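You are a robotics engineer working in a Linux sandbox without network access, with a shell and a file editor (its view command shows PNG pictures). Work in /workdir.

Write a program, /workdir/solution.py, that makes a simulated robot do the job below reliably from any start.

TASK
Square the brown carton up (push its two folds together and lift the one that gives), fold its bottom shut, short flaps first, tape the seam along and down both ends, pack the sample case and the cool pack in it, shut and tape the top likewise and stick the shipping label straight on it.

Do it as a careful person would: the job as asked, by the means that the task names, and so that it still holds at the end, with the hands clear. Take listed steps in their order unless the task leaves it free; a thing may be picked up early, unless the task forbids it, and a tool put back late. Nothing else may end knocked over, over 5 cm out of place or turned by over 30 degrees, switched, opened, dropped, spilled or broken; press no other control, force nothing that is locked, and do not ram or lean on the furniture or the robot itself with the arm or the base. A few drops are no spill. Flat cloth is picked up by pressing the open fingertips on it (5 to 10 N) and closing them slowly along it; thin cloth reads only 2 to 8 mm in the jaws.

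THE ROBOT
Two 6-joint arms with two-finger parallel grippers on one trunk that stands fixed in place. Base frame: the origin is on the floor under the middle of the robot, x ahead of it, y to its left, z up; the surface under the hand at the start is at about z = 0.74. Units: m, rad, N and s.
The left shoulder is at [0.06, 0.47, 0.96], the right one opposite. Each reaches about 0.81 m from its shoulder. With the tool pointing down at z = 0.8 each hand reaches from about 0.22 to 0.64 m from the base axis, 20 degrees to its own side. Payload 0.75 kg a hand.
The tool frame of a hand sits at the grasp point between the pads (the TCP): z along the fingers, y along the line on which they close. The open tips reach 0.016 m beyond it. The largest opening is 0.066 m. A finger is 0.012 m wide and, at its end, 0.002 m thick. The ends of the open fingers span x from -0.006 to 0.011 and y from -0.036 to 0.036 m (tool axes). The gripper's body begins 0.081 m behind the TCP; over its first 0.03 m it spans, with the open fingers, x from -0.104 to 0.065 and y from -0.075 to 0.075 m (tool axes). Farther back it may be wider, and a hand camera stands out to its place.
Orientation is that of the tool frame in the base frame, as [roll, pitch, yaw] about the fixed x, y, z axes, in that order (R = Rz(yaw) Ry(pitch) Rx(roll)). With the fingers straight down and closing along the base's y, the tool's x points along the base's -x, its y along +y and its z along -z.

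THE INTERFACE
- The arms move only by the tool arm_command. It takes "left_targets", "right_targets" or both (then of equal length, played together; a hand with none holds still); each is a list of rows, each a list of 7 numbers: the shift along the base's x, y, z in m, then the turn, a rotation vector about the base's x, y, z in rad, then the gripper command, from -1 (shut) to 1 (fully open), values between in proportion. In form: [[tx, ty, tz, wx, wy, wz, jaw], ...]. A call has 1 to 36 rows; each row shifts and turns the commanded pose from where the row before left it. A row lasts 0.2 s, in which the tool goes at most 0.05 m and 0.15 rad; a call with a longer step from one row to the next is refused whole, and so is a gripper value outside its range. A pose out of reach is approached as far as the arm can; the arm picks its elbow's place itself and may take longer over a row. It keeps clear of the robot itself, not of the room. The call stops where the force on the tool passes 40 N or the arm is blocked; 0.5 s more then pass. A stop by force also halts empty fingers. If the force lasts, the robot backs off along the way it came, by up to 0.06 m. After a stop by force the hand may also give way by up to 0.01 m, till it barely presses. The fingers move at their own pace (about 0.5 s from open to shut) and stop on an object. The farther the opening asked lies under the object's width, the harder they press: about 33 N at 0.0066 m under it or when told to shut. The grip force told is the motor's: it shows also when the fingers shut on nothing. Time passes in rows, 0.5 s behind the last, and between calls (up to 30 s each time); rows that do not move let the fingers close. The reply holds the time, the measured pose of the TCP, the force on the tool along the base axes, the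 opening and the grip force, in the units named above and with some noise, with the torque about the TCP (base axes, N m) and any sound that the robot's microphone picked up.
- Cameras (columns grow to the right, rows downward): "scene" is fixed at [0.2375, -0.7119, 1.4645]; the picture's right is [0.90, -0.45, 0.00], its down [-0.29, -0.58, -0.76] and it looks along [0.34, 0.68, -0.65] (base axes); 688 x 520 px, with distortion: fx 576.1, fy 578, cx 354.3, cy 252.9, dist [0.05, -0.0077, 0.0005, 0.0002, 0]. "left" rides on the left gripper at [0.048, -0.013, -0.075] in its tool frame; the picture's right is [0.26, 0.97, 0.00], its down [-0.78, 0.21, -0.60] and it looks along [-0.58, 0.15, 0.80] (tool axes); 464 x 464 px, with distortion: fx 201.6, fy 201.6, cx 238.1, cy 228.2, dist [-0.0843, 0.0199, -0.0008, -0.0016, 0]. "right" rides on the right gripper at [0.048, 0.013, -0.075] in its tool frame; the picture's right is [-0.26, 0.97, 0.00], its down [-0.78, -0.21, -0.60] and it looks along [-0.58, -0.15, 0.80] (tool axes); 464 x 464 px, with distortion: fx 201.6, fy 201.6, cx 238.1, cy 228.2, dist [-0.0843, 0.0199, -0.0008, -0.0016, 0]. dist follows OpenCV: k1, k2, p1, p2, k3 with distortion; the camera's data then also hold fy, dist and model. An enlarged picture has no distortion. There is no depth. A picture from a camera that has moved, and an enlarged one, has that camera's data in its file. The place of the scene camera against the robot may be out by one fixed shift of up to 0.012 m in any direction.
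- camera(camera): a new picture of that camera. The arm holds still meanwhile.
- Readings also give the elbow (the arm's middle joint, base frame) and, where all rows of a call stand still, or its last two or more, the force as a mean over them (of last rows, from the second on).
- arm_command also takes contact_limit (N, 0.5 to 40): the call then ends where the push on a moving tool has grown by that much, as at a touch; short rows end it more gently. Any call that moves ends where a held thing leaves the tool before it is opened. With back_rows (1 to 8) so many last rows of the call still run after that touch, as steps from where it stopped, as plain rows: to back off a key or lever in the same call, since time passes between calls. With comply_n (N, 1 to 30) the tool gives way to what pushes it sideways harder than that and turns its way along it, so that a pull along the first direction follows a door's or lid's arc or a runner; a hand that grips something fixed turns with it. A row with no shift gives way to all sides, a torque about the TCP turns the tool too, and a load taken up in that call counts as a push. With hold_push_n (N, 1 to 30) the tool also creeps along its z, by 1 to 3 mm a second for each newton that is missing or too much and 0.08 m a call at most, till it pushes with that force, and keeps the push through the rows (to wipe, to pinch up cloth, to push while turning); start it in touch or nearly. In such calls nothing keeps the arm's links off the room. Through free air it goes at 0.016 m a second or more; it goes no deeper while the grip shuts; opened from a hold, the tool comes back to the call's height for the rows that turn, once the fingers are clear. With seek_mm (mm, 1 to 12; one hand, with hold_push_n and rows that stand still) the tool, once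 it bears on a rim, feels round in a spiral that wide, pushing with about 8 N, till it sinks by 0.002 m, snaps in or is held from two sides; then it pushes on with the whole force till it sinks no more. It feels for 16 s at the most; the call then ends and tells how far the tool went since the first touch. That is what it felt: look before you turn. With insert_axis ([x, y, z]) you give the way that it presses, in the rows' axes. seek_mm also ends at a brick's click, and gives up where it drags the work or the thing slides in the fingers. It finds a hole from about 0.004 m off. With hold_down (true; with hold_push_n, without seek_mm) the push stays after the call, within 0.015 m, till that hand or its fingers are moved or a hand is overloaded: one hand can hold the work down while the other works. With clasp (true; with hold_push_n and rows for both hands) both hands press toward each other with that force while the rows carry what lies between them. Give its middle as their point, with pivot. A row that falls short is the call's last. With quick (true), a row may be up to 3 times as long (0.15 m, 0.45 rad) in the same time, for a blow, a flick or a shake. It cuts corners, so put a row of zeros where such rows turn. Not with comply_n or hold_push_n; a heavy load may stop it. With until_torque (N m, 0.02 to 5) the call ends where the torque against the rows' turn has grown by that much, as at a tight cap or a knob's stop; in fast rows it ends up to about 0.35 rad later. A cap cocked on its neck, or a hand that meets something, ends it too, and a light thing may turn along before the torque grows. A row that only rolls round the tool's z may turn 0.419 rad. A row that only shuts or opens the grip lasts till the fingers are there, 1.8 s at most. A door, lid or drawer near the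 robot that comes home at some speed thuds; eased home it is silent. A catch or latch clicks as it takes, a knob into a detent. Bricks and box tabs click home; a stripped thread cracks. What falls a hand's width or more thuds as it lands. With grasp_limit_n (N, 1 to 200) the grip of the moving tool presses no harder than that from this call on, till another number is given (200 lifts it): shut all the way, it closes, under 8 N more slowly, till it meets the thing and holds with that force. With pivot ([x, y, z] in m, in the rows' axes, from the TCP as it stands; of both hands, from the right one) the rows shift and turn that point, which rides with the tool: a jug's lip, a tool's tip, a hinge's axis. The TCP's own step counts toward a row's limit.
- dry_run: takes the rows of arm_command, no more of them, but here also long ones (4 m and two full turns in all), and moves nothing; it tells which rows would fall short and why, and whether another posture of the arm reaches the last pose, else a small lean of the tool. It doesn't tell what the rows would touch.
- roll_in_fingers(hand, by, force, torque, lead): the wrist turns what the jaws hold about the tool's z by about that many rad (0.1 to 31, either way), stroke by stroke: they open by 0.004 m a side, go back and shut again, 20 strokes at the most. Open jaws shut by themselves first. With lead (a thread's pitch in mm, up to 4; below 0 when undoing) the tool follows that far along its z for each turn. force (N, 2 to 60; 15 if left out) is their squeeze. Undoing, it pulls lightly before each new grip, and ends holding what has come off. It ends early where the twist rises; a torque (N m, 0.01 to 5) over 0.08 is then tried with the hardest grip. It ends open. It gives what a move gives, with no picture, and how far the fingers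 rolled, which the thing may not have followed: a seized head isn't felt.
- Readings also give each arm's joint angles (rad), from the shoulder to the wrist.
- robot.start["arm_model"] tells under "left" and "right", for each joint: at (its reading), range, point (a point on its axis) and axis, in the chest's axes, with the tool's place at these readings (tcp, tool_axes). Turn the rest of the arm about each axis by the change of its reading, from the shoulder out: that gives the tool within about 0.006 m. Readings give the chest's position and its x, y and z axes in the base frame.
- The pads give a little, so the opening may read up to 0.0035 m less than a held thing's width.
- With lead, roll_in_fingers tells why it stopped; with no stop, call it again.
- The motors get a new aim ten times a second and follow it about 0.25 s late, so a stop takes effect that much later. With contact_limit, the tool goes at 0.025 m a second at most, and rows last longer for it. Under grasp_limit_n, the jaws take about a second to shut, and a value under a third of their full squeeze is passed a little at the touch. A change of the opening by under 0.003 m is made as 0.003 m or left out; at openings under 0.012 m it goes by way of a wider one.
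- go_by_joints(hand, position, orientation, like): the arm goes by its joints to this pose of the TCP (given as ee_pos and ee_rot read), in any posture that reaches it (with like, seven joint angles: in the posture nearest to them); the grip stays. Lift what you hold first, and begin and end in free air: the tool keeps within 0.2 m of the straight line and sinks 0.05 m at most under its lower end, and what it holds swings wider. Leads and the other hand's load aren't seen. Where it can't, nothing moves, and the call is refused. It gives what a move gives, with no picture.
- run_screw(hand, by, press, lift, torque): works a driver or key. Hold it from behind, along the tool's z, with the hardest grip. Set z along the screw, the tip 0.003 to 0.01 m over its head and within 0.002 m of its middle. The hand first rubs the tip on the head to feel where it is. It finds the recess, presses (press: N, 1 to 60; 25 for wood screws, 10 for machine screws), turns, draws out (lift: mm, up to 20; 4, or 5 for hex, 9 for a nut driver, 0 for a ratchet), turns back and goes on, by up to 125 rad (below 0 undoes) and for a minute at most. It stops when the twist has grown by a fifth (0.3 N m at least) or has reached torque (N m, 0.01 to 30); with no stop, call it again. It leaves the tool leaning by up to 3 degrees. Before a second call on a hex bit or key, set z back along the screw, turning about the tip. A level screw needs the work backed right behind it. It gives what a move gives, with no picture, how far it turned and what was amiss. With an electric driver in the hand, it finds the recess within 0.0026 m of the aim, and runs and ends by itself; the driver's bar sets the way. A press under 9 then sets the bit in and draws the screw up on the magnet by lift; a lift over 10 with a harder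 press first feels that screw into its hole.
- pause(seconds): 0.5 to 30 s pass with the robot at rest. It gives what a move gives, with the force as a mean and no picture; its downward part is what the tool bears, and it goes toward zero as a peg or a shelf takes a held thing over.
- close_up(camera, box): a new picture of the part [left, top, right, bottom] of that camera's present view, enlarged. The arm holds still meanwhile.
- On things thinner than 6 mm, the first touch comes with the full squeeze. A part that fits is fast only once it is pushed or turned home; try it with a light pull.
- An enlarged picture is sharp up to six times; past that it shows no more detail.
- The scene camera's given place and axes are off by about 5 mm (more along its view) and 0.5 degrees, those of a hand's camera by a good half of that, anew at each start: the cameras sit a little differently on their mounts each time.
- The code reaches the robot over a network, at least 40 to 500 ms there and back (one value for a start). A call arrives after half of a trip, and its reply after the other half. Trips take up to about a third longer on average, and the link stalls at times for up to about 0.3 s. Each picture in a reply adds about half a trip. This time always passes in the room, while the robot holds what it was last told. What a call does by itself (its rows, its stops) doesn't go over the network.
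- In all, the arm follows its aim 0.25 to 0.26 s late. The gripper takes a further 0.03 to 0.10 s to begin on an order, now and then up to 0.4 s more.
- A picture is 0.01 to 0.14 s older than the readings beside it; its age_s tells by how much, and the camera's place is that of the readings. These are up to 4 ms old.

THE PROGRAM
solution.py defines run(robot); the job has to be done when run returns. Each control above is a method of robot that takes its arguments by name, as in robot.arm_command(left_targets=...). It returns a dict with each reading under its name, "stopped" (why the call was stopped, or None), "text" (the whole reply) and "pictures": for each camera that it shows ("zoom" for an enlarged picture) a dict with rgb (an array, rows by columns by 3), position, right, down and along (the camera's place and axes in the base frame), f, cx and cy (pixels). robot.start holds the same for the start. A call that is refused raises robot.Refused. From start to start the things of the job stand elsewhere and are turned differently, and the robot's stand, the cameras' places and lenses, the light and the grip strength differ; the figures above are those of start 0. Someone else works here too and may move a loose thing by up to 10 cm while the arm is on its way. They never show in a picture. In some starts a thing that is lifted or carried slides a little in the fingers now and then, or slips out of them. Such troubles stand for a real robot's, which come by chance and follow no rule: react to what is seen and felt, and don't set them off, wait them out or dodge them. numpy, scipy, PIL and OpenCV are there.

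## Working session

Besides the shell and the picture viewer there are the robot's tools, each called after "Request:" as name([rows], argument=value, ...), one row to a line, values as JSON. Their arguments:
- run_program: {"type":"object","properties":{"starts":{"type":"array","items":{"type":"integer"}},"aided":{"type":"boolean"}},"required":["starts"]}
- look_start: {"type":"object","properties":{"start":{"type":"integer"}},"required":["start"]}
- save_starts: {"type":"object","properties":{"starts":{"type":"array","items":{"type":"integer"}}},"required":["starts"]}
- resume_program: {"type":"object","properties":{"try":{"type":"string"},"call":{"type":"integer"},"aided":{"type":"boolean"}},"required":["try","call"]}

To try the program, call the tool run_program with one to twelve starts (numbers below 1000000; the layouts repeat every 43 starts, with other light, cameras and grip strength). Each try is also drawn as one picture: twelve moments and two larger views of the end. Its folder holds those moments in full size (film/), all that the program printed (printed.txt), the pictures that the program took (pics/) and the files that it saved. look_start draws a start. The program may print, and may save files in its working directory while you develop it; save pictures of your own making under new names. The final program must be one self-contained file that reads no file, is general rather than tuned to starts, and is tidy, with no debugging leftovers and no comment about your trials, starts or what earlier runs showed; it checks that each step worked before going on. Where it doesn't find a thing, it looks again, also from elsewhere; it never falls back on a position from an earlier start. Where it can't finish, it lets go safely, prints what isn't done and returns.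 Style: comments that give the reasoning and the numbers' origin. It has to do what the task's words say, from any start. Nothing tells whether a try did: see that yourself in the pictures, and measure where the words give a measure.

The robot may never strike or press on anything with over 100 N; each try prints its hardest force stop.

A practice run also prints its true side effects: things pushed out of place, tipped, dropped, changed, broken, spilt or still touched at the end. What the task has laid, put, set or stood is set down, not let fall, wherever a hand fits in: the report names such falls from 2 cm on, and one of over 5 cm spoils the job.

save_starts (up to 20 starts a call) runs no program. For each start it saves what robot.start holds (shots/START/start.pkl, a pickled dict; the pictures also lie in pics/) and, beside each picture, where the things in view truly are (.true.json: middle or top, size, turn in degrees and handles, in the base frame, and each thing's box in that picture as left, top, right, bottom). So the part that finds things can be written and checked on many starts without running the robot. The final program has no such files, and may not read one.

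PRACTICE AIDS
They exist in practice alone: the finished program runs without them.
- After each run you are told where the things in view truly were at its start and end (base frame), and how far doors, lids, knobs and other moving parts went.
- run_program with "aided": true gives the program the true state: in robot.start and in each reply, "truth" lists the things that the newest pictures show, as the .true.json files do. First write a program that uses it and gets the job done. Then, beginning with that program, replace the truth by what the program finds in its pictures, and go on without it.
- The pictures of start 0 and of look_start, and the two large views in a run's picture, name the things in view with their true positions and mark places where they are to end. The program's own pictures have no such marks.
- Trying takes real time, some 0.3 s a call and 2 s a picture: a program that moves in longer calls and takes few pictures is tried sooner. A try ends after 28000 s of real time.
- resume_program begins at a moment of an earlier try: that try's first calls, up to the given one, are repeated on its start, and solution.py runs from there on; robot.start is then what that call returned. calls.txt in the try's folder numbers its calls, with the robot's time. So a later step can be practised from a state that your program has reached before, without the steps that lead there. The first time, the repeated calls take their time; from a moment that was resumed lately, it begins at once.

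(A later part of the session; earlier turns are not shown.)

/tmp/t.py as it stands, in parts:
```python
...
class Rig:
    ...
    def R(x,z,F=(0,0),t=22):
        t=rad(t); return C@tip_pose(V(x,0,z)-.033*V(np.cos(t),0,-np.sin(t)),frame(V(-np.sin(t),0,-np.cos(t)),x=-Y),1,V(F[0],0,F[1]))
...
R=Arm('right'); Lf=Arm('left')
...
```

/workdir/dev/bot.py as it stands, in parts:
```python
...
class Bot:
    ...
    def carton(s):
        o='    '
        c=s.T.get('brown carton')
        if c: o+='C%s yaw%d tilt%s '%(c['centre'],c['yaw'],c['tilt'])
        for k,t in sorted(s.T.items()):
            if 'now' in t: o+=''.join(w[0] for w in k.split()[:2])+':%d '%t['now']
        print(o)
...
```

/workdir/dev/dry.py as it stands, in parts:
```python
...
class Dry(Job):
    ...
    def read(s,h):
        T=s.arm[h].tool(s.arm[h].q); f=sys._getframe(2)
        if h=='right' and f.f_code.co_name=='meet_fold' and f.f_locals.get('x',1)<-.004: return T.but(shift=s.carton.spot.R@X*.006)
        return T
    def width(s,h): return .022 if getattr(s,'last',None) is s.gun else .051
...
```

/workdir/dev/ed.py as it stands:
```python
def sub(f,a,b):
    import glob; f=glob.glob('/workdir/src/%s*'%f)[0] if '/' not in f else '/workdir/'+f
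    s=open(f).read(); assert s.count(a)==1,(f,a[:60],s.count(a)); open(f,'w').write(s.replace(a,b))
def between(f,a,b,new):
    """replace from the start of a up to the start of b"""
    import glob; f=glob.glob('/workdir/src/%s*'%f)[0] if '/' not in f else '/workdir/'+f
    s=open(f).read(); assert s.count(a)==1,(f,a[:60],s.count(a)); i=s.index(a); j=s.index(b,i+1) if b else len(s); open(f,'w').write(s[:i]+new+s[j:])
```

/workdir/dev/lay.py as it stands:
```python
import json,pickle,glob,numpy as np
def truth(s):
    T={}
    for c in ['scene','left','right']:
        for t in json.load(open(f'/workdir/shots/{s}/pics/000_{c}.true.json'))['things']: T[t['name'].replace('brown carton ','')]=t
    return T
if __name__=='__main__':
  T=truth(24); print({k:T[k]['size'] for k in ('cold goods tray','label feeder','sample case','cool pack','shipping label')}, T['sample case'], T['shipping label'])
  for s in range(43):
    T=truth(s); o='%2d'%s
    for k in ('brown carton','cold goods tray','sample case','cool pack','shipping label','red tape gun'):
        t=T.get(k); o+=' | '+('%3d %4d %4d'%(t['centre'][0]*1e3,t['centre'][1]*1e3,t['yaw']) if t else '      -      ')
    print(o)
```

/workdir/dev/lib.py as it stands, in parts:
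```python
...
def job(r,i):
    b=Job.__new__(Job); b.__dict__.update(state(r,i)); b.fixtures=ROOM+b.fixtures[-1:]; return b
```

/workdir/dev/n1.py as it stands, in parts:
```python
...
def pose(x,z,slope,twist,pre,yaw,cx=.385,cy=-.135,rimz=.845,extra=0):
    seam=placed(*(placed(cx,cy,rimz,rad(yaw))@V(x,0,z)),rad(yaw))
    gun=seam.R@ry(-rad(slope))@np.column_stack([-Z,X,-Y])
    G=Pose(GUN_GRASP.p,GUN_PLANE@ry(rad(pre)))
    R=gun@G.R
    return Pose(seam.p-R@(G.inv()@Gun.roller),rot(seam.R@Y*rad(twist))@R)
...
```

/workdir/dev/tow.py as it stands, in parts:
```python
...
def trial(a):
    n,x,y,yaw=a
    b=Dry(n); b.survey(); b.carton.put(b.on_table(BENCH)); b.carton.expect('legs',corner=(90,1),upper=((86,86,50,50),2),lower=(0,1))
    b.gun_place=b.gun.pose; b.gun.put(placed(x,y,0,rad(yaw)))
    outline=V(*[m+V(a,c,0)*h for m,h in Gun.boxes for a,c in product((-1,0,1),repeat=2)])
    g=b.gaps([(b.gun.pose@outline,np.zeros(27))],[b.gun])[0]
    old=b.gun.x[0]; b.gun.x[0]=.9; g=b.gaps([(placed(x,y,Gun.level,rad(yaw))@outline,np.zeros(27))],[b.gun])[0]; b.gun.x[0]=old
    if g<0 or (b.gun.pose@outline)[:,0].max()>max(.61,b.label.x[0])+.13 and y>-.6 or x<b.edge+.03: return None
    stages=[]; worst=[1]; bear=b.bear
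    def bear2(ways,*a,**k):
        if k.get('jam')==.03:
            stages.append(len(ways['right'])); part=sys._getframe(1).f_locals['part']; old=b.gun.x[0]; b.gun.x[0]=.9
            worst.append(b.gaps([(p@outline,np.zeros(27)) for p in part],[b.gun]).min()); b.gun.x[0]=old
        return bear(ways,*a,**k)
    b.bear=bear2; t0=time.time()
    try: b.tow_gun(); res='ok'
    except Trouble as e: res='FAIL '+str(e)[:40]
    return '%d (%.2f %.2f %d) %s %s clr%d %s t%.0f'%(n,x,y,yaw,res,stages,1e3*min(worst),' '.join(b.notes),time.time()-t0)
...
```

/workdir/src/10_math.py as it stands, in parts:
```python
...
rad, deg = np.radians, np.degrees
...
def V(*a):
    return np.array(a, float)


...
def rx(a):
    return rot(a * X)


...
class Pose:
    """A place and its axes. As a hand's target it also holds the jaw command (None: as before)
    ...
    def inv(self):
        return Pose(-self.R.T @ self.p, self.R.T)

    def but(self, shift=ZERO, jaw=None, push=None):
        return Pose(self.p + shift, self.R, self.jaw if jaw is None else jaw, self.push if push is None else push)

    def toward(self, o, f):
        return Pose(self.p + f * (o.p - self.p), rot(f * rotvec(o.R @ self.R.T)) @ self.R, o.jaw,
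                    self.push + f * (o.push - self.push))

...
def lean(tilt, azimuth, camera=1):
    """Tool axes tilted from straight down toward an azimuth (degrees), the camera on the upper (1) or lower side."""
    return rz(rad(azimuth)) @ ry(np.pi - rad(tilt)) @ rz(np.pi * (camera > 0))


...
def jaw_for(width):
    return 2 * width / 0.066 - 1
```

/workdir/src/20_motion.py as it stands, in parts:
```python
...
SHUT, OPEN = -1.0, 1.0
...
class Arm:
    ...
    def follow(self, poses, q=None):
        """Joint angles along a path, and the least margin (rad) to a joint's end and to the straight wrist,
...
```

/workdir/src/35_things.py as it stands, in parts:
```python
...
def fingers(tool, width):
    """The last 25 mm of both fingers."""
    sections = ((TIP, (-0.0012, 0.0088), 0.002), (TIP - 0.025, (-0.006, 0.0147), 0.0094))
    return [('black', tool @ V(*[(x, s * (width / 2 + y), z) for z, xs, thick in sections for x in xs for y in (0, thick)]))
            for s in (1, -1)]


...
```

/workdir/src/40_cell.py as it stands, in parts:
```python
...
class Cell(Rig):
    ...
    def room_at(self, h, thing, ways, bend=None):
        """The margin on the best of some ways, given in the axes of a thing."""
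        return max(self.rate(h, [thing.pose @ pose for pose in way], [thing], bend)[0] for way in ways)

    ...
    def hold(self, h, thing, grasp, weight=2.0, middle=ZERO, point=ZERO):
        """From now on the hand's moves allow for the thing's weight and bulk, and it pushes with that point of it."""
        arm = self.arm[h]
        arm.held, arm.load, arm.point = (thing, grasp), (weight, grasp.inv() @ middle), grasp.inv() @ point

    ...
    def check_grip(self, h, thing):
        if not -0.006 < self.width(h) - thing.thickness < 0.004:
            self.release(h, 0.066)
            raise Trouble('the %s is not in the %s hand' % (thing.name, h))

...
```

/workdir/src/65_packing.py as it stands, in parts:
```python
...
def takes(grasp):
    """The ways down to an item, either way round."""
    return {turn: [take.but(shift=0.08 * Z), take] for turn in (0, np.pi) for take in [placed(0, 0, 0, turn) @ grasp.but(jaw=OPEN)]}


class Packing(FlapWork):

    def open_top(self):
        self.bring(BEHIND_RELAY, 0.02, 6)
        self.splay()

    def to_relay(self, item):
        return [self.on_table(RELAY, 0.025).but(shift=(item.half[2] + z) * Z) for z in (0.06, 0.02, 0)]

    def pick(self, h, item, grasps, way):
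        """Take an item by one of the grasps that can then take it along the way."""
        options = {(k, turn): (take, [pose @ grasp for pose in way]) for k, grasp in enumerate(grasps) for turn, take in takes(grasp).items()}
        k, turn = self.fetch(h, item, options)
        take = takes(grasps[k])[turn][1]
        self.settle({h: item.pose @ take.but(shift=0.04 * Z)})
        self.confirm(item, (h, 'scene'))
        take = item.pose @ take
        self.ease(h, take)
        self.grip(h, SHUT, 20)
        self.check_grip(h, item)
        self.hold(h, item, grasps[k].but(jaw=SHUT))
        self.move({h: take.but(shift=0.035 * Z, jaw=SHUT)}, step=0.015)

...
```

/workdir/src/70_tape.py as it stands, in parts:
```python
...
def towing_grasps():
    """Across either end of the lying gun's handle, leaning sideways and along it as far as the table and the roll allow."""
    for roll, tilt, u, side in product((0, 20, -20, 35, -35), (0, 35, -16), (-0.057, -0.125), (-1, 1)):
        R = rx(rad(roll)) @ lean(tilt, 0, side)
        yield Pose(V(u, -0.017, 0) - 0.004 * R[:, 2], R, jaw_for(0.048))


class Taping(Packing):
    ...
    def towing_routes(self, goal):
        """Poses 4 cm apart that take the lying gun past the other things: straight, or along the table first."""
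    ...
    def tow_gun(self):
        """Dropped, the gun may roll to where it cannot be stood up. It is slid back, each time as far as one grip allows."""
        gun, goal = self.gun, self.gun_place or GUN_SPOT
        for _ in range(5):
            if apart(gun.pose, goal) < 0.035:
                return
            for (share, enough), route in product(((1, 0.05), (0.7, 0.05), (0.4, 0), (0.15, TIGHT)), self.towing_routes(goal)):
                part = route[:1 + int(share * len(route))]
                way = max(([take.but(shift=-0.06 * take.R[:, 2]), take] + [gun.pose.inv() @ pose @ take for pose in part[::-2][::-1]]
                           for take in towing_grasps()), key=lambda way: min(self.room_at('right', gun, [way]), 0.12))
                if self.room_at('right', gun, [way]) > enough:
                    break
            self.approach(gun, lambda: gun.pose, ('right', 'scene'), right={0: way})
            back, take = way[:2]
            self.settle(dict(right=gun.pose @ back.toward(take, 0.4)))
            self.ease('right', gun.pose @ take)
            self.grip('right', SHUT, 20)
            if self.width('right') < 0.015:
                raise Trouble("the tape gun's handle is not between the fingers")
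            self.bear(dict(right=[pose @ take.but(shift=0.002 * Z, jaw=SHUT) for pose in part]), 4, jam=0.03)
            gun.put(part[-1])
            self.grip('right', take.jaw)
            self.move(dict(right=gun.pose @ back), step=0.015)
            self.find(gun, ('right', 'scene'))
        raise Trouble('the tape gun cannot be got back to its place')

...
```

Request:
resume_program(try="096_start2024", call=314, aided=true)

```text
start 2024: the program ran to its end; ended at 597 s after 66 calls; force stops 0; side effects: none; picture: runs/099_start2024/film.png
truly, at the start (base frame, m): brown carton middle [0.416, -0.114, 0.742], turned -87.0 degrees; sample case middle [0.388, 0.117, 0.771], turned 177.0 degrees; brown carton inside top [0.371, -0.117, 0.816], turned -87.0 degrees; cool pack middle [0.394, 0.221, 0.761], turned 177.0 degrees; shipping label middle [0.615, 0.072, 0.815], turned -77.0 degrees; brown carton back bottom flap middle [0.337, -0.264, 0.751], turned to 0.0 degrees (shut 90.0, open 0.0); brown carton back wall middle [0.424, -0.259, 0.751], turned to 178.0 degrees (shut 90.0, open 0.0); brown carton front bottom flap middle [0.328, -0.12, 0.742], turned to 0.0 degrees (shut 90.0, open 0.0); brown carton left bottom flap middle [0.33, -0.087, 0.748], turned to 0.0 degrees (shut 90.0, open 0.0); brown carton left wall middle [0.414, -0.082, 0.748], turned to 2.0 degrees (shut 90.0, open 0.0); brown carton back top flap middle [0.512, -0.254, 0.751], turned to 0.0 degrees (shut 90.0, open 0.0); brown carton front top flap middle [0.503, -0.109, 0.742], turned to 0.0 degrees (shut 90.0, open 0.0); brown carton left top flap middle [0.497, -0.077, 0.748], turned to 0.0 degrees (shut 90.0, open 0.0); cold goods tray middle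 [0.391, 0.169, 0.748], turned 177.0 degrees; red tape gun middle [0.441, -0.491, 0.769], turned 16.0 degrees
truly, at the end (base frame, m): brown carton middle [0.388, -0.203, 0.864], turned -3.0 degrees; sample case middle [0.388, 0.117, 0.771], turned 177.0 degrees; brown carton inside top [0.392, -0.129, 0.909], turned -3.0 degrees; cool pack middle [0.394, 0.221, 0.761], turned 177.0 degrees; shipping label middle [0.615, 0.072, 0.815], turned -77.0 degrees; brown carton front bottom flap middle [0.39, -0.166, 0.914], turned to 90.3 degrees (shut 90.0, open 0.0); brown carton left bottom flap middle [0.325, -0.127, 0.909], turned to 92.6 degrees (shut 90.0, open 0.0); brown carton left wall middle [0.288, -0.124, 0.864], turned to 87.4 degrees (shut 90.0, open 0.0); brown carton right bottom flap middle [0.465, -0.131, 0.91], turned to 91.6 degrees (shut 90.0, open 0.0); brown carton back bottom flap middle [0.4, -0.092, 0.914], turned to 90.4 degrees (shut 90.0, open 0.0); brown carton back wall middle [0.402, -0.055, 0.864], turned to 92.6 degrees (shut 90.0, open 0.0); brown carton front top flap middle [0.388, -0.203, 0.776], turned to -0.0 degrees (shut 90.0, open 0.0); cold goods tray middle [0.391, 0.169, 0.748], turned 177.0 degrees; brown carton right wall middle [0.502, -0.134, 0.864], turned to 87.4 degrees (shut 90.0, open 0.0); brown carton left top flap middle [0.288, -0.124, 0.78], turned to 0.0 degrees (shut 90.0, open 0.0); brown carton back top flap middle [0.402, -0.056, 0.776], turned to 1.9 degrees (shut 90.0, open 0.0)
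truly, parts that move: brown carton back bottom flap turns from 90 (shut) to 0 (open) degrees: 0 at the start, 0 to 90.4 on the way, 90.4 at the end; brown carton back wall turns from 90 (shut) to 0 (open) degrees: 178 at the start, 45 to 178 on the way, 92.6 at the end; brown carton front bottom flap turns from 90 (shut) to 0 (open) degrees: 0 at the start, -2.2 to 90.4 on the way, 90.3 at the end; brown carton left bottom flap turns from 90 (shut) to 0 (open) degrees: 0 at the start, 0 to 152.8 on the way, 92.6 at the end; brown carton left wall turns from 90 (shut) to 0 (open) degrees: 2 at the start, 2 to 135 on the way, 87.4 at the end; brown carton back top flap turns from 90 (shut) to 0 (open) degrees: 0 at the start, -0.2 to 3.7 on the way, 1.9 at the end; brown carton front top flap turns from 90 (shut) to 0 (open) degrees: 0 at the start, -0.8 to 2.2 on the way, -0 at the end; brown carton left top flap turns from 90 (shut) to 0 (open) degrees: 0 at the start, 0 to 0 on the way, 0 at the end
```

Request:
resume_program(try="096_start2025", call=619, aided=true)

```text
start 2025: the program ran to its end; ended at 1406 s after 134 calls; force stops 0; side effects: none; picture: runs/100_start2025/film.png
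truly, at the start (base frame, m): brown carton middle [0.476, -0.159, 0.742], turned -106.0 degrees; sample case middle [0.501, 0.137, 0.771], turned -88.0 degrees; brown carton inside top [0.433, -0.147, 0.816], turned -106.0 degrees; cool pack middle [0.397, 0.132, 0.761], turned -88.0 degrees; shipping label middle [0.663, 0.128, 0.815], turned -112.0 degrees; brown carton front bottom flap middle [0.392, -0.135, 0.742], turned to 0.0 degrees (shut 90.0, open 0.0); brown carton left bottom flap middle [0.404, -0.104, 0.748], turned to 0.0 degrees (shut 90.0, open 0.0); brown carton back bottom flap middle [0.352, -0.274, 0.751], turned to 0.0 degrees (shut 90.0, open 0.0); brown carton left wall middle [0.485, -0.127, 0.748], turned to 2.0 degrees (shut 90.0, open 0.0); brown carton back wall middle [0.436, -0.298, 0.751], turned to 178.0 degrees (shut 90.0, open 0.0); brown carton left top flap middle [0.565, -0.15, 0.748], turned to 0.0 degrees (shut 90.0, open 0.0); brown carton front top flap middle [0.56, -0.183, 0.742], turned to 0.0 degrees (shut 90.0, open 0.0); brown carton back top flap middle [0.521, -0.322, 0.751], turned to 0.0 degrees (shut 90.0, open 0.0); cold goods tray middle [0.449, 0.134, 0.748], turned -88.0 degrees; red tape gun middle [0.535, -0.475, 0.769], turned -16.0 degrees
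truly, at the end (base frame, m): brown carton middle [0.515, -0.21, 0.792], turned 177.0 degrees; sample case middle [0.34, -0.159, 0.767], turned -91.0 degrees; brown carton inside top [0.519, -0.136, 0.748], turned 177.0 degrees; cool pack middle [0.504, -0.099, 0.764], turned 178.0 degrees; shipping label middle [0.663, 0.128, 0.815], turned -112.0 degrees; brown carton front top flap middle [0.514, -0.232, 0.872], turned to -37.5 degrees (shut 90.0, open 0.0); brown carton right top flap middle [0.41, -0.13, 0.876], turned to -0.3 degrees (shut 90.0, open 0.0); cold goods tray middle [0.449, 0.134, 0.748], turned -88.0 degrees; brown carton back top flap middle [0.519, -0.034, 0.869], turned to -46.3 degrees (shut 90.0, open 0.0); brown carton right wall middle [0.41, -0.13, 0.792], turned to 87.8 degrees (shut 90.0, open 0.0); red tape gun middle [0.527, -0.47, 0.769], turned -14.0 degrees; brown carton right bottom flap middle [0.447, -0.131, 0.746], turned to 89.9 degrees (shut 90.0, open 0.0); brown carton back wall middle [0.518, -0.061, 0.792], turned to 92.2 degrees (shut 90.0, open 0.0); brown carton front bottom flap middle [0.517, -0.173, 0.742], turned to 90.2 degrees (shut 90.0, open 0.0); brown carton left top flap middle [0.623, -0.141, 0.876], turned to 0.6 degrees (shut 90.0, open 0.0); brown carton back bottom flap middle [0.516, -0.098, 0.742], turned to 90.1 degrees (shut 90.0, open 0.0)
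truly, parts that move: brown carton front bottom flap turns from 90 (shut) to 0 (open) degrees: 0 at the start, -2 to 90.5 on the way, 90.2 at the end; brown carton left bottom flap turns from 90 (shut) to 0 (open) degrees: 0 at the start, 0 to 154 on the way, 89.9 at the end; brown carton back bottom flap turns from 90 (shut) to 0 (open) degrees: 0 at the start, 0 to 90.5 on the way, 90.1 at the end; brown carton left wall turns from 90 (shut) to 0 (open) degrees: 2 at the start, 2 to 135 on the way, 87.8 at the end; brown carton back wall turns from 90 (shut) to 0 (open) degrees: 178 at the start, 45 to 178 on the way, 92.2 at the end; brown carton left top flap turns from 90 (shut) to 0 (open) degrees: 0 at the start, 0 to 0.6 on the way, 0.6 at the end; brown carton front top flap turns from 90 (shut) to 0 (open) degrees: 0 at the start, -67.4 to 2.4 on the way, -37.5 at the end; brown carton back top flap turns from 90 (shut) to 0 (open) degrees: 0 at the start, -81.3 to 5.5 on the way, -46.3 at the end
```

```bash
cd /workdir; grep -v "saw carton slrlr" runs/099_start2024/log.txt | cut -c1-150 | head -40; echo; grep -v "saw carton slrlr"  runs/100_start2025/log.txt | cut -c1-150 | head -70
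```

```text
  RETRY 314 [0.24 0.25 0.25 0.25]
  [314]  |l[308 174 1037] e[0 0 0] F[2 -2 1] w66 |r[467 -434 1036] e[0 0 0] F[0 0 0] w0 C[388 -203 864] y-3 t90 bb:90 bt:1 bw:87 fb:90 lb:92 rb:91 
== 6 lay the tape gun aside (call 327, t 472, real 30)
  MOVED tape gun [226 300]
  JUMP tape gun [229 298]
  [330] saw tape gun slr 0.00/0 0.93/148 [670 -196] -90 e[3 -2 0] 0.5
Could not lay the tape gun aside: the right hand has no room to get at the tape gun.
  RETRY 330 [-0.6  -0.6  -0.11 -0.11]
  [330]  |l[311 175 1041] e[0 0 2] F[0 -1 0] w66 |r[309 -353 1041] e[0 0 0] F[0 0 -3] w66 C[388 -203 864] y-3 t90 bb:90 bt:1 bw:87 fb:90 lb:92 rb:91 
  [343] saw tape gun slr 0.93/151 [671 -197] -89 e[4 -3 0] 0.6
Could not lay the tape gun aside: the right hand has no room to get at the tape gun.
  RETRY 343 [-0.6  -0.6  -0.11 -0.11]
  [343]  |l[309 171 1040] e[0 -1 3] F[1 -1 -1] w66 |r[310 -354 1037] e[0 0 0] F[4 2 2] w66 C[388 -203 864] y-3 t90 bb:90 bt:1 bw:87 fb:90 lb:92 rb:91 
  [356] saw tape gun slr 0.93/152 [671 -197] -89 e[4 -3 0] 0.6
Could not lay the tape gun aside: the right hand has no room to get at the tape gun.
  RETRY 356 [-0.6  -0.6  -0.11 -0.11]
  [356]  |l[308 179 1038] e[0 0 0] F[3 -3 2] w66 |r[308 -351 1035] e[0 0 0] F[-3 -1 -3] w66 C[388 -203 864] y-3 t90 bb:90 bt:1 bw:87 fb:90 lb:92 rb:91
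  [369] saw tape gun slr 0.93/151 [671 -196] -89 e[4 -2 0] 0.6
Could not lay the tape gun aside: the right hand has no room to get at the tape gun.
  RETRY 369 [-0.6  -0.6  -0.11 -0.11]
  [369]  |l[309 171 1040] e[0 1 3] F[1 -1 -1] w66 |r[308 -356 1037] e[0 0 0] F[1 1 -3] w66 C[388 -203 864] y-3 t90 bb:90 bt:1 bw:87 fb:90 lb:92 rb:91 
== 7 tip the carton on its end (call 380, t 596, real 249)

  RETRY 619 [0.09 0.09 0.09 0.25]
  [619]  |l[310 174 1040] e[0 0 0] F[2 -3 0] w66 |r[316 -113 832] e[0 0 0] F[1 4 -1] w66 C[515 -210 792] y177 t90 bb:90 bt:-46 bw:87 fb:90 ft:-37 lb:8
  [631] MISSED carton slrlr 0.40/185 0.42/188 0.17/86 0.24/113 
== 11 pack the sample case (call 631, t 1211, real 23)
  [634] saw sample case slr 0.98/61 [342 -159] -91 e[-1 0 0] -0.6
  [637] saw sample case rs 1.00/120 [342 -159] -90 e[-1 0 0] -0.4
  approach {'r': ((2, 3.141592653589793), 12)}
  [638] mv |r[338 -160 831] e[-1 -1 -1] F[0 1 1] w66 C[515 -210 792] y177 t90 bb:90 bt:-46 bw:87 fb:90 ft:-37 lb:89 rb:89 
  [639] mv |r[337 -160 830] e[-1 0 -2] F[-1 -1 0] w66 C[515 -210 792] y177 t90 bb:90 bt:-46 bw:87 fb:90 ft:-37 lb:89 rb:89 
  [640] mv |r[339 -157 833] e[0 2 1] F[0 0 -3] w66 C[515 -210 792] y177 t90 bb:90 bt:-46 bw:87 fb:90 ft:-37 lb:89 rb:89 
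  [642] saw sample case rs 0.98/107 [342 -159] -91 e[-1 0 0] -0.8
  [643] mv |r[340 -156 824] e[2 3 2] F[0 0 2] w66 C[515 -210 792] y177 t90 bb:90 bt:-46 bw:87 fb:90 ft:-37 lb:89 rb:89 
  [644] mv |r[340 -156 815] e[2 3 2] F[1 0 3] w66 C[515 -210 792] y177 t90 bb:90 bt:-46 bw:87 fb:90 ft:-37 lb:89 rb:89 
  [645] mv |r[339 -157 803] e[1 2 0] F[0 1 2] w66 C[515 -210 792] y177 t90 bb:90 bt:-46 bw:87 fb:90 ft:-37 lb:89 rb:89 
  [646] mv |r[339 -157 794] e[1 2 1] F[0 0 2] w66 C[515 -210 792] y177 t90 bb:90 bt:-46 bw:87 fb:90 ft:-37 lb:89 rb:89 
  [647] mv |r[339 -157 794] e[1 2 1] F[0 1 2] w66 C[515 -210 792] y177 t90 bb:90 bt:-46 bw:87 fb:90 ft:-37 lb:89 rb:89 
  [648] mv |r[339 -159 793] e[1 0 0] F[0 0 1] w66 C[515 -210 792] y177 t90 bb:90 bt:-46 bw:87 fb:90 ft:-37 lb:89 rb:89 
  [649] mv |r[338 -161 792] e[0 -2 -1] F[-1 0 2] w56 C[515 -210 792] y177 t90 bb:90 bt:-46 bw:87 fb:90 ft:-37 lb:89 rb:89 
  [650] mv |r[339 -161 792] e[1 -2 -1] F[2 1 1] w66 C[515 -210 792] y177 t90 bb:90 bt:-46 bw:87 fb:90 ft:-37 lb:89 rb:89 
Could not pack the sample case: the sample case is not in the right hand.
  RETRY 650 [-0.05  0.13  0.13  0.13]
  [650]  |l[308 178 1036] e[-2 3 1] F[1 -1 0] w66 |r[339 -161 792] e[1 -2 -1] F[2 1 1] w66 C[515 -210 792] y177 t90 bb:90 bt:-46 bw:87 fb:90 ft:-37 lb
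  [662] MISSED carton slrlr 0.40/201 0.19/101 0.15/73 0.19/92 
  [665] saw sample case slr 1.00/62 [341 -160] -91 e[-2 -1 0] -0.8
  [668] saw sample case rs 1.00/118 [342 -159] -91 e[-1 0 0] -0.7
  approach {'r': ((2, 3.141592653589793), 13)}
  [669] mv |r[338 -159 832] e[0 0 -1] F[1 0 2] w66 C[515 -210 792] y177 t90 bb:90 bt:-46 bw:87 fb:90 ft:-37 lb:89 rb:89 
  [671] saw sample case rs 0.90/130 [342 -159] -91 e[-1 0 0] -1.1
  [672] mv |r[337 -158 824] e[0 1 1] F[0 0 2] w66 C[515 -210 792] y177 t90 bb:90 bt:-46 bw:87 fb:90 ft:-37 lb:89 rb:89 
  [673] mv |r[337 -159 812] e[0 1 -1] F[0 0 2] w66 C[515 -210 792] y177 t90 bb:90 bt:-46 bw:87 fb:90 ft:-37 lb:89 rb:89 
  [674] mv |r[337 -159 803] e[0 0 0] F[0 1 2] w66 C[515 -210 792] y177 t90 bb:90 bt:-46 bw:87 fb:90 ft:-37 lb:89 rb:89 
  [675] mv |r[337 -158 792] e[0 1 -1] F[2 0 3] w66 C[515 -210 792] y177 t90 bb:90 bt:-46 bw:87 fb:90 ft:-37 lb:89 rb:89 
  [676] mv |r[337 -159 792] e[0 0 -1] F[0 0 2] w66 C[515 -210 792] y177 t90 bb:90 bt:-46 bw:87 fb:90 ft:-37 lb:89 rb:89 
  [677] mv |r[337 -159 792] e[0 0 -1] F[0 0 9] w56 C[515 -210 792] y177 t90 bb:90 bt:-46 bw:87 fb:90 ft:-37 lb:89 rb:89 
  [678] mv |r[337 -158 792] e[-1 1 -1] F[0 0 2] w66 C[515 -210 792] y177 t90 bb:90 bt:-46 bw:87 fb:90 ft:-37 lb:89 rb:89 
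Could not pack the sample case: the sample case is not in the right hand.
  RETRY 678 [-0.05  0.14  0.14  0.14]
  [678]  |l[305 175 1036] e[-1 2 2] F[1 -1 1] w66 |r[337 -158 792] e[-1 1 -1] F[0 0 2] w66 C[515 -210 792] y177 t90 bb:90 bt:-46 bw:87 fb:90 ft:-37 lb
  [690] MISSED carton slrlr 0.52/235 0.46/211 0.51/231 0.46/210 
  [693] saw sample case slr 0.98/61 [341 -159] -91 e[-1 0 0] -0.8
  [696] saw sample case rs 1.00/122 [341 -158] -91 e[-1 1 0] -1.1
  approach {'r': ((2, 3.141592653589793), 14)}
  [697] mv |r[338 -159 834] e[1 -1 1] F[1 1 2] w66 C[515 -210 792] y177 t90 bb:90 bt:-46 bw:87 fb:90 ft:-37 lb:89 rb:89 
  [698] mv |r[338 -160 832] e[1 -1 -1] F[-1 -1 0] w66 C[515 -210 792] y177 t90 bb:90 bt:-46 bw:87 fb:90 ft:-37 lb:89 rb:89 
  [699] mv |r[337 -157 831] e[0 1 -1] F[2 2 0] w66 C[515 -210 792] y177 t90 bb:90 bt:-46 bw:87 fb:90 ft:-37 lb:89 rb:89 
  [701] saw sample case rs 0.98/135 [340 -158] -91 e[-2 1 1] -1.3
  [702] mv |r[336 -157 823] e[-1 1 0] F[0 0 2] w66 C[515 -210 792] y177 t90 bb:90 bt:-46 bw:87 fb:90 ft:-37 lb:89 rb:89 
  [703] mv |r[336 -157 813] e[0 1 0] F[1 1 3] w66 C[515 -210 792] y177 t90 bb:90 bt:-46 bw:87 fb:90 ft:-37 lb:89 rb:89 
  [704] mv |r[336 -156 804] e[0 2 1] F[1 0 2] w66 C[515 -210 792] y177 t90 bb:90 bt:-46 bw:87 fb:90 ft:-37 lb:89 rb:89 
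  [705] mv |r[336 -157 793] e[-1 1 0] F[1 1 3] w66 C[515 -210 792] y177 t90 bb:90 bt:-46 bw:87 fb:90 ft:-37 lb:89 rb:89 
  [706] mv |r[336 -157 793] e[0 1 0] F[1 0 2] w66 C[515 -210 792] y177 t90 bb:90 bt:-46 bw:87 fb:90 ft:-37 lb:89 rb:89 
  [707] mv |r[336 -157 792] e[0 1 -1] F[1 0 4] w56 C[515 -210 792] y177 t90 bb:90 bt:-46 bw:87 fb:90 ft:-37 lb:89 rb:89 
  [708] mv |r[336 -157 792] e[0 1 -1] F[0 1 1] w66 C[515 -210 792] y177 t90 bb:90 bt:-46 bw:87 fb:90 ft:-37 lb:89 rb:89 
Could not pack the sample case: the sample case is not in the right hand.
  RETRY 708 [-0.05  0.14  0.14  0.15]
  [708]  |l[309 174 1037] e[-2 3 1] F[1 -2 0] w66 |r[336 -157 792] e[0 1 -1] F[0 1 1] w66 C[515 -210 792] y177 t90 bb:90 bt:-46 bw:87 fb:90 ft:-37 lb:
  [720] MISSED carton slrlr 0.46/217 0.46/217 0.44/215 0.26/124 
  [723] saw sample case slr 0.98/61 [340 -159] -91 e[-1 0 0] -1.0
  [726] saw sample case rs 1.00/122 [340 -159] -91 e[-1 0 0] -0.8
  approach {'r': ((2, 3.141592653589793), 15)}
  [727] mv |r[334 -160 832] e[-2 -1 -1] F[1 0 2] w66 C[515 -210 792] y177 t90 bb:90 bt:-46 bw:87 fb:90 ft:-37 lb:89 rb:89 
  [728] mv |r[336 -158 832] e[0 0 -1] F[-2 -4 1] w66 C[515 -210 792] y177 t90 bb:90 bt:-46 bw:87 fb:90 ft:-37 lb:89 rb:89 
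  [730] saw sample case rs 0.98/128 [340 -159] -91 e[-1 0 1] -1.1
  [731] mv |r[337 -157 824] e[1 2 2] F[0 0 2] w66 C[515 -210 792] y177 t90 bb:90 bt:-46 bw:87 fb:90 ft:-37 lb:89 rb:89 
  [732] mv |r[338 -157 814] e[2 2 1] F[-1 0 2] w66 C[515 -210 792] y177 t90 bb:90 bt:-46 bw:87 fb:90 ft:-37 lb:89 rb:89 
  [733] mv |r[338 -156 806] e[2 3 3] F[-1 1 2] w66 C[515 -210 792] y177 t90 bb:90 bt:-46 bw:87 fb:90 ft:-37 lb:89 rb:89 
  [734] mv |r[337 -156 794] e[2 3 1] F[0 1 2] w66 C[515 -210 792] y177 t90 bb:90 bt:-46 bw:87 fb:90 ft:-37 lb:89 rb:89 
  [735] mv |r[337 -156 794] e[2 3 1] F[1 1 2] w66 C[515 -210 792] y177 t90 bb:90 bt:-46 bw:87 fb:90 ft:-37 lb:89 rb:89 
  [736] mv |r[336 -159 793] e[0 0 0] F[1 3 -1] w66 C[515 -210 792] y177 t90 bb:90 bt:-46 bw:87 fb:90 ft:-37 lb:89 rb:89 
  [737] mv |r[336 -160 791] e[0 -1 -2] F[1 1 0] w56 C[515 -210 792] y177 t90 bb:90 bt:-46 bw:87 fb:90 ft:-37 lb:89 rb:89 
```

```bash
cd /workdir && python3 - <<'E'
exec(open('/workdir/dev/ed.py').read())
sub('40',"if not -0.006 < self.width(h) - thing.thickness < 0.004:","if abs(self.width(h) - thing.thickness) > 0.006:")
sub('65','''class Packing(FlapWork):
''','''def squared(grasp):
    """Once it is lifted, an item lies flat against the fingers."""
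    return Pose(grasp.p * V(1, 0, 1), rx(-np.arctan(grasp.R[2, 1] / grasp.R[1, 1])) @ grasp.R, SHUT)


class Packing(FlapWork):
''')
sub('65',"options = {(k, turn): (take, [pose @ grasp for pose in way]) for k, grasp in enumerate(grasps) for turn, take in takes(grasp).items()}",
"options = {(k, turn): (take, [pose @ squared(grasp) for pose in way])\n                   for k, grasp in enumerate(grasps) for turn, take in takes(grasp).items()}")
sub('65',"self.hold(h, item, grasps[k].but(jaw=SHUT))","self.hold(h, item, squared(grasps[k]))")
E
grep -n "check_grip" src/*.py; cat dev/lib.py | head -60; sed -n 1,200p dev/dry.py | grep -n "def explain" -A14
```

```text
src/40_cell.py:169:    def check_grip(self, h, thing):
src/40_cell.py:178:        self.check_grip(h, thing)
src/65_packing.py:40:        self.check_grip(h, item)
src/65_packing.py:52:        self.check_grip(h, item)
src/70_tape.py:101:        self.check_grip('right', gun)
import pickle,sys,glob,json,time
from PIL import Image
for f in sorted(glob.glob('/workdir/src/[1-8]*.py')): exec(open(f).read())
np.set_printoptions(precision=2, suppress=True, linewidth=200)
sys.path.insert(0,'/workdir/dev')
from lay import truth
def states(run):
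    S=pickle.load(open(f'/workdir/runs/{run}/states.pkl','rb')); return {k:pickle.loads(v) for k,v in S.items()}
def P_(v): return Pose(*v[1:])
def raw(rep,h): return Pose(rep[h+'_ee_pos'], Rotation.from_euler('xyz', rep[h+'_ee_rot']).as_matrix())
def load(f):
    c=json.load(open(f[:-4]+'.json')); c={k:(np.array(v) if isinstance(v,list) else v) for k,v in c.items()}
    c['rgb']=np.array(Image.open(f).convert('RGB')); return c
def shot(s): return pickle.load(open(f'/workdir/shots/{s}/start.pkl','rb'))
ST=shot(0)
TOLD={h:raw(ST,h).inv()@given_pose(ST['pictures'][h]) for h in HANDS}
def optics_of(st):
    arms={h:Arm(h) for h in HANDS}
    for h,a in arms.items(): a.q=np.delete(st[h+'_joint angles'],2); a.goal=raw(st,h).but(jaw=1)
    O=Optics(arms,{h:raw(st,h).inv()@given_pose(st['pictures'][h]) for h in HANDS})
    for n,p in st['pictures'].items(): View(O,n,p)
    return O
def run_views(run,O=None):
    """all pictures of a run: (call number, View, reply before)"""
    S=states(run); H=pickle.load(open(f'/workdir/runs/{run}/hist.pkl','rb')); n0=max(S)-len(H)
    if O is None: O=optics_of({**S[0]['reply'],'pictures':{n:load(f'/workdir/runs/{run}/pics/000_{n}.png') for n in ('scene','left','right')}})
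    F=[f for f in sorted(glob.glob(f'/workdir/runs/{run}/pics/*.png')) if '/000_' not in f]; out=[]
    for i,(name,k,r) in enumerate(H):
        if name in('camera','close_up'):
            f=F.pop(0); st=S[n0+i]
            for h in HANDS: O.eye[h].arm.q=np.delete(st['reply'][h+'_joint angles'],2)
            w=View(O,k['camera'],load(f)); w.n=n0+i+1; w.T=S[n0+i+1]['T']; w.file=f; w.reply=st['reply']; out.append(w)
    return O,out
def overlay(view,solids,k=1,crop=False,reach=3):
    im=cv2.resize((view.rgb*175).clip(0,255).astype(np.uint8),None,fx=k,fy=k)
    col,w,uv,out=view.outline(solids)
    for c in set(col):
        m=col==c; off,j=view.edges(c,uv[m],out[m],reach)
        for p,o,jj in zip(uv[m],off,j):
            cv2.circle(im,tuple((((p+.5)*k-.5)*8).astype(int).tolist()),9,(0,255,0) if abs(o)<2.5 else (255,0,255) if jj else (80,80,255),-1,cv2.LINE_AA,3)
    if crop and len(uv):
        c=(uv.min(0)+uv.max(0))/2*k; h=(uv.max(0)-uv.min(0)).max()*k*.6+8; im=cv2.getRectSubPix(im,(int(2*h),int(2*h)),tuple(map(float,c)))
    return im
def sheet(ims,cols=4,w=400,labels=None):
    T=[]
    for i,im in enumerate(ims):
        f=w/max(im.shape[:2]); t=np.zeros((w,w,3),np.uint8); r=cv2.resize(im,None,fx=f,fy=f,interpolation=cv2.INTER_AREA)[:w,:w]; t[:r.shape[0],:r.shape[1]]=r
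        if labels: cv2.putText(t,str(labels[i]),(3,14),0,.5,(255,255,0),1,cv2.LINE_AA)
        T.append(t)
    while len(T)%cols: T.append(T[0]*0)
    Image.fromarray(np.vstack([np.hstack(T[i:i+cols]) for i in range(0,len(T),cols)])).save('/workdir/pics/s.png')
PAL=dict(dim=(70,70,70),black=(0,0,0),card=(190,140,70),roll=(255,255,0),orange=(255,100,0),red=(200,0,0),blue=(0,100,255),white=(255,255,255))
def classes(view):
    im=np.full(view.rgb.shape,160,np.uint8)
    for k,c in PAL.items(): im[view.masks[k]>0]=c
    return im
def calibrated(s,pin=True):
    O,W=run_views(f'069_start{s}'); t=W[-1].T['brown carton']; g=V(*t['centre'][:2],rad(t['yaw']),rad(2))
    for h in HANDS:
        o=np.median([Fit(lambda v:fingers(w.carrier@Pose(v,np.eye(3)),.066),ZERO,[.003]*3,[w],(12,8,5,3,3),True).x for w in W if w.eye.name==h],0); O.eye[h].mount=O.eye[h].told.but(shift=-o)
74:def explain(b,h,way,skip=()):
75-    m,q=Job.rate(b,h,way,skip); arm=b.arm[h]; print('rate %.2f'%m)
76-    for p in way:
77-        q=arm.solve(p,q); P,r=b.cloud(h,q,-1 if p.jaw is None else p.jaw,False); names=['table','trunk','foot','foot','foot','foot','back','tray'][:len(b.fixtures)]; boxes=list(b.fixtures)
78-        for t in b.things:
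79-            for x in t.bounds(): boxes.append(x); names.append(t.name)
80-        g=[]
81-        for K,half in boxes:
82-            d=np.abs((P-K.p)@K.R)-half; d=np.linalg.norm(np.maximum(d,0),axis=1)+np.minimum(d.max(1),0)-r; g.append((d.min(),d.argmin()))
83-        print(np.round(p.p,3),np.round(q,2),[(names[k],int(1e3*g[k][0]),int(g[k][1])) for k in np.argsort([x[0] for x in g])[:2]])
84-def upto(n,i):
85-    b=Dry(n)
86-    for what,step,*a in b.steps()[:i]: step(*a)
87-    return b
```

```bash
cd /workdir && sed -n 60,120p dev/lib.py | cut -c1-220; cat > /tmp/t2.py <<'E'
exec(open('/workdir/dev/lib.py').read())
b=job('099_start2024',7)
gun=b.gun; print(gun.x,b.carton.x[:3],b.carton.upper,b.gun_place.p)
for route in b.towing_routes(b.gun_place):
    print(len(route),route[0].p,route[1].p)
    for share in (.4,.15):
        part=route[:1+int(share*len(route))]
        R=[]
        for roll, tilt, u, side in product((0, 20, -20, 35, -35,45,-45), (0, 35, -16), (-0.04,-0.057, -0.125), (-1, 1)):
            Rm = rx(rad(roll)) @ lean(tilt, 0, side); take=Pose(V(u, -0.017, 0) - 0.004 * Rm[:, 2], Rm, jaw_for(0.048))
            way=[take.but(shift=-0.06 * take.R[:, 2]), take] + [gun.pose.inv() @ pose @ take for pose in part[::-2][::-1]]
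            qs,m=b.arm['right'].follow([gun.pose@p for p in way])
            R.append((b.room_at('right',gun,[way]),b.room_at('right',gun,[way[1:]]),m,(roll,tilt,u,side)))
        R.sort(key=lambda t:-t[1])
        for r in R[:4]: print(share,np.round(r[:3],3),r[3])
E
OMP_NUM_THREADS=1 python3 /tmp/t2.py
```

```text
        o=np.median([Fit(lambda v:fingers(w.carrier@Pose(v,np.eye(3)),.066),ZERO,[.003]*3,[w],(12,8,5,3,3),True).x for w in W if w.eye.name==h],0); O.eye[h].mount=O.eye[h].told.but(shift=-o)
    O.learn(Fit(tube,g,[1e-3,1e-3,.005,1e-4],W[:1]+W[3:],(30,30,20,12,8,5,3,3)))
    for w in W: w.place()
    return O,W
def crop(w,p,half,im=None):
    uv,d=w.project(np.asarray(p)[None]); h=half*w.f[0]/d[0]
    return cv2.resize(cv2.getRectSubPix((w.rgb*175).clip(0,255).astype(np.uint8) if im is None else im,(int(2*h),int(2*h)),tuple(map(float,uv[0]))),(400,400),interpolation=cv2.INTER_CUBIC)
import types
def register():
    m=sys.modules.setdefault('sol',types.ModuleType('sol'))
    for k,v in list(globals().items()):
        if isinstance(v,type): setattr(m,k,v)
register()
def rundir(r): return glob.glob('/workdir/runs/'+r+'*')[0]
def looks(r): return [pickle.loads(l) for l in pickle.load(open(rundir(r)+'/looks.pkl','rb'))]
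def hist(r): return pickle.load(open(rundir(r)+'/hist.pkl','rb'))
def state(r,i): return pickle.loads(pickle.load(open(rundir(r)+'/states.pkl','rb'))[i])
def pic_file(r,n):
    """file of the picture taken by call n"""
    F=[f for f in sorted(glob.glob(rundir(r)+'/pics/*.png'),key=lambda f:int(f.split('/')[-1].split('_')[0])) if '/000_' not in f]
    N=[m for m,name,k,_ in hist(r) if name in('camera','close_up')]
    return F[len(F)-len(N)+N.index(n)]
def look_views(r,l):
    O=l['optics']; W=[]
    for name,n,q in l['pictures']:
        if q is not None: O.eye[name].arm.q=q
        W.append(View(O,name,load(pic_file(r,n))))
    return W
def job(r,i):
    b=Job.__new__(Job); b.__dict__.update(state(r,i)); b.fixtures=ROOM+b.fixtures[-1:]; return b
[ 0.67 -0.2  -1.56] [ 0.4  -0.13 -0.05] [90.   89.99 89.28 89.94] [ 0.44 -0.49  0.77]
19 [ 0.67 -0.23  0.77] [ 0.67 -0.27  0.77]
0.4 [-0.07  0.05  0.17] (35, -16, -0.04, 1)
0.4 [-0.07  0.04  0.17] (35, -16, -0.04, -1)
0.4 [-0.17 -0.02  0.01] (35, 0, -0.04, 1)
0.4 [-0.17 -0.02  0.01] (35, 0, -0.04, -1)
0.15 [-0.07  0.05  0.17] (35, -16, -0.04, 1)
0.15 [-0.07  0.04  0.17] (35, -16, -0.04, -1)
0.15 [-0.17 -0.02  0.01] (35, 0, -0.04, 1)
0.15 [-0.17 -0.02  0.01] (35, 0, -0.04, -1)
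17 [ 0.66 -0.23  0.77] [ 0.65 -0.27  0.77]
0.4 [-0.07  0.03  0.09] (35, -16, -0.04, 1)
0.4 [-0.07  0.02  0.08] (35, -16, -0.04, -1)
0.4 [-0.11 -0.02  0.07] (35, -16, -0.057, 1)
0.4 [-0.11 -0.03  0.07] (35, -16, -0.057, -1)
0.15 [-0.07  0.03  0.09] (35, -16, -0.04, 1)
0.15 [-0.07  0.02  0.09] (35, -16, -0.04, -1)
0.15 [-0.11 -0.02  0.09] (35, -16, -0.057, 1)
0.15 [-0.11 -0.03  0.09] (35, -16, -0.057, -1)
```

```bash
cd /workdir && sed -i 's/-0.06 \* take.R/-0.045 * take.R/; s/(0, 20, -20, 35, -35,45,-45), (0, 35, -16), (-0.04,-0.057, -0.125)/(0, 20, -20, 35, -35,30,40), (0, 35, -16,-8), (-0.05,-0.057, -0.125)/' /tmp/t2.py && OMP_NUM_THREADS=1 python3 /tmp/t2.py
```

```text
[ 0.67 -0.2  -1.56] [ 0.4  -0.13 -0.05] [90.   89.99 89.28 89.94] [ 0.44 -0.49  0.77]
19 [ 0.67 -0.23  0.77] [ 0.67 -0.27  0.77]
0.4 [0.05 0.06 0.08] (30, -16, -0.05, 1)
0.4 [0.05 0.05 0.08] (30, -16, -0.05, -1)
0.4 [0.03 0.03 0.04] (30, -16, -0.057, 1)
0.4 [0.03 0.03 0.05] (30, -16, -0.057, -1)
0.15 [0.05 0.06 0.08] (30, -16, -0.05, 1)
0.15 [0.05 0.05 0.08] (30, -16, -0.05, -1)
0.15 [0.03 0.03 0.04] (30, -16, -0.057, 1)
0.15 [0.03 0.03 0.05] (30, -16, -0.057, -1)
17 [ 0.66 -0.23  0.77] [ 0.65 -0.27  0.77]
0.4 [0.05 0.06 0.08] (30, -16, -0.05, 1)
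0.4 [0.05 0.05 0.08] (30, -16, -0.05, -1)
0.4 [0.03 0.03 0.04] (30, -16, -0.057, 1)
0.4 [0.03 0.03 0.05] (30, -16, -0.057, -1)
0.15 [0.05 0.06 0.08] (30, -16, -0.05, 1)
0.15 [0.05 0.05 0.08] (30, -16, -0.05, -1)
0.15 [0.03 0.03 0.04] (30, -16, -0.057, 1)
0.15 [0.03 0.03 0.05] (30, -16, -0.057, -1)
```

```bash
cd /workdir && python3 - <<'E'
exec(open('/workdir/dev/ed.py').read())
sub('70',"(0, 20, -20, 35, -35)","(0, 20, -20, 30, -30, 38, -38)")
sub('70',"take.but(shift=-0.06 * take.R[:, 2])","take.but(shift=-0.045 * take.R[:, 2])")
sub('70',"gun.pose @ back.toward(take, 0.4)","gun.pose @ back")
E
sed -i 's/upper=((86,86,50,50),2)/upper=((86,86,90,90),2)/' dev/tow.py; time OMP_NUM_THREADS=1 timeout 500 python3 dev/tow.py 2 30
```

```text
41 (0.64 -0.49 -96) ok [10] clr23  t2
3 (0.67 -0.20 -89) ok [19] clr23  t2
11 (0.52 -0.23 -112) FAIL the right hand has no room to get at the [] clr1000 !-0.06 t5
18 (0.43 -0.59 -55) ok [5] clr23  t1
35 (0.49 -0.58 -143) ok [12] clr23  t1
21 (0.57 -0.41 143) ok [13] clr23  t1
33 (0.59 -0.45 -109) ok [11] clr23  t2
25 (0.33 -0.60 37) ok [6] clr9  t1
4 (0.45 -0.39 43) ok [6] clr23  t1
21 (0.53 -0.38 167) ok [14] clr23  t2
23 (0.56 -0.35 -164) ok [10] clr8  t2
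3 (0.38 -0.71 117) ok [11] clr23  t2
15 (0.39 -0.69 -39) ok [7] clr23  t2
19 (0.41 -0.37 -177) ok [10] clr-14  t2
37 (0.34 -0.42 -71) ok [6] clr23  t1
6 (0.53 -0.53 147) ok [9] clr23  t2
real	0m17.103s
user	0m31.117s
sys	0m0.261s
```

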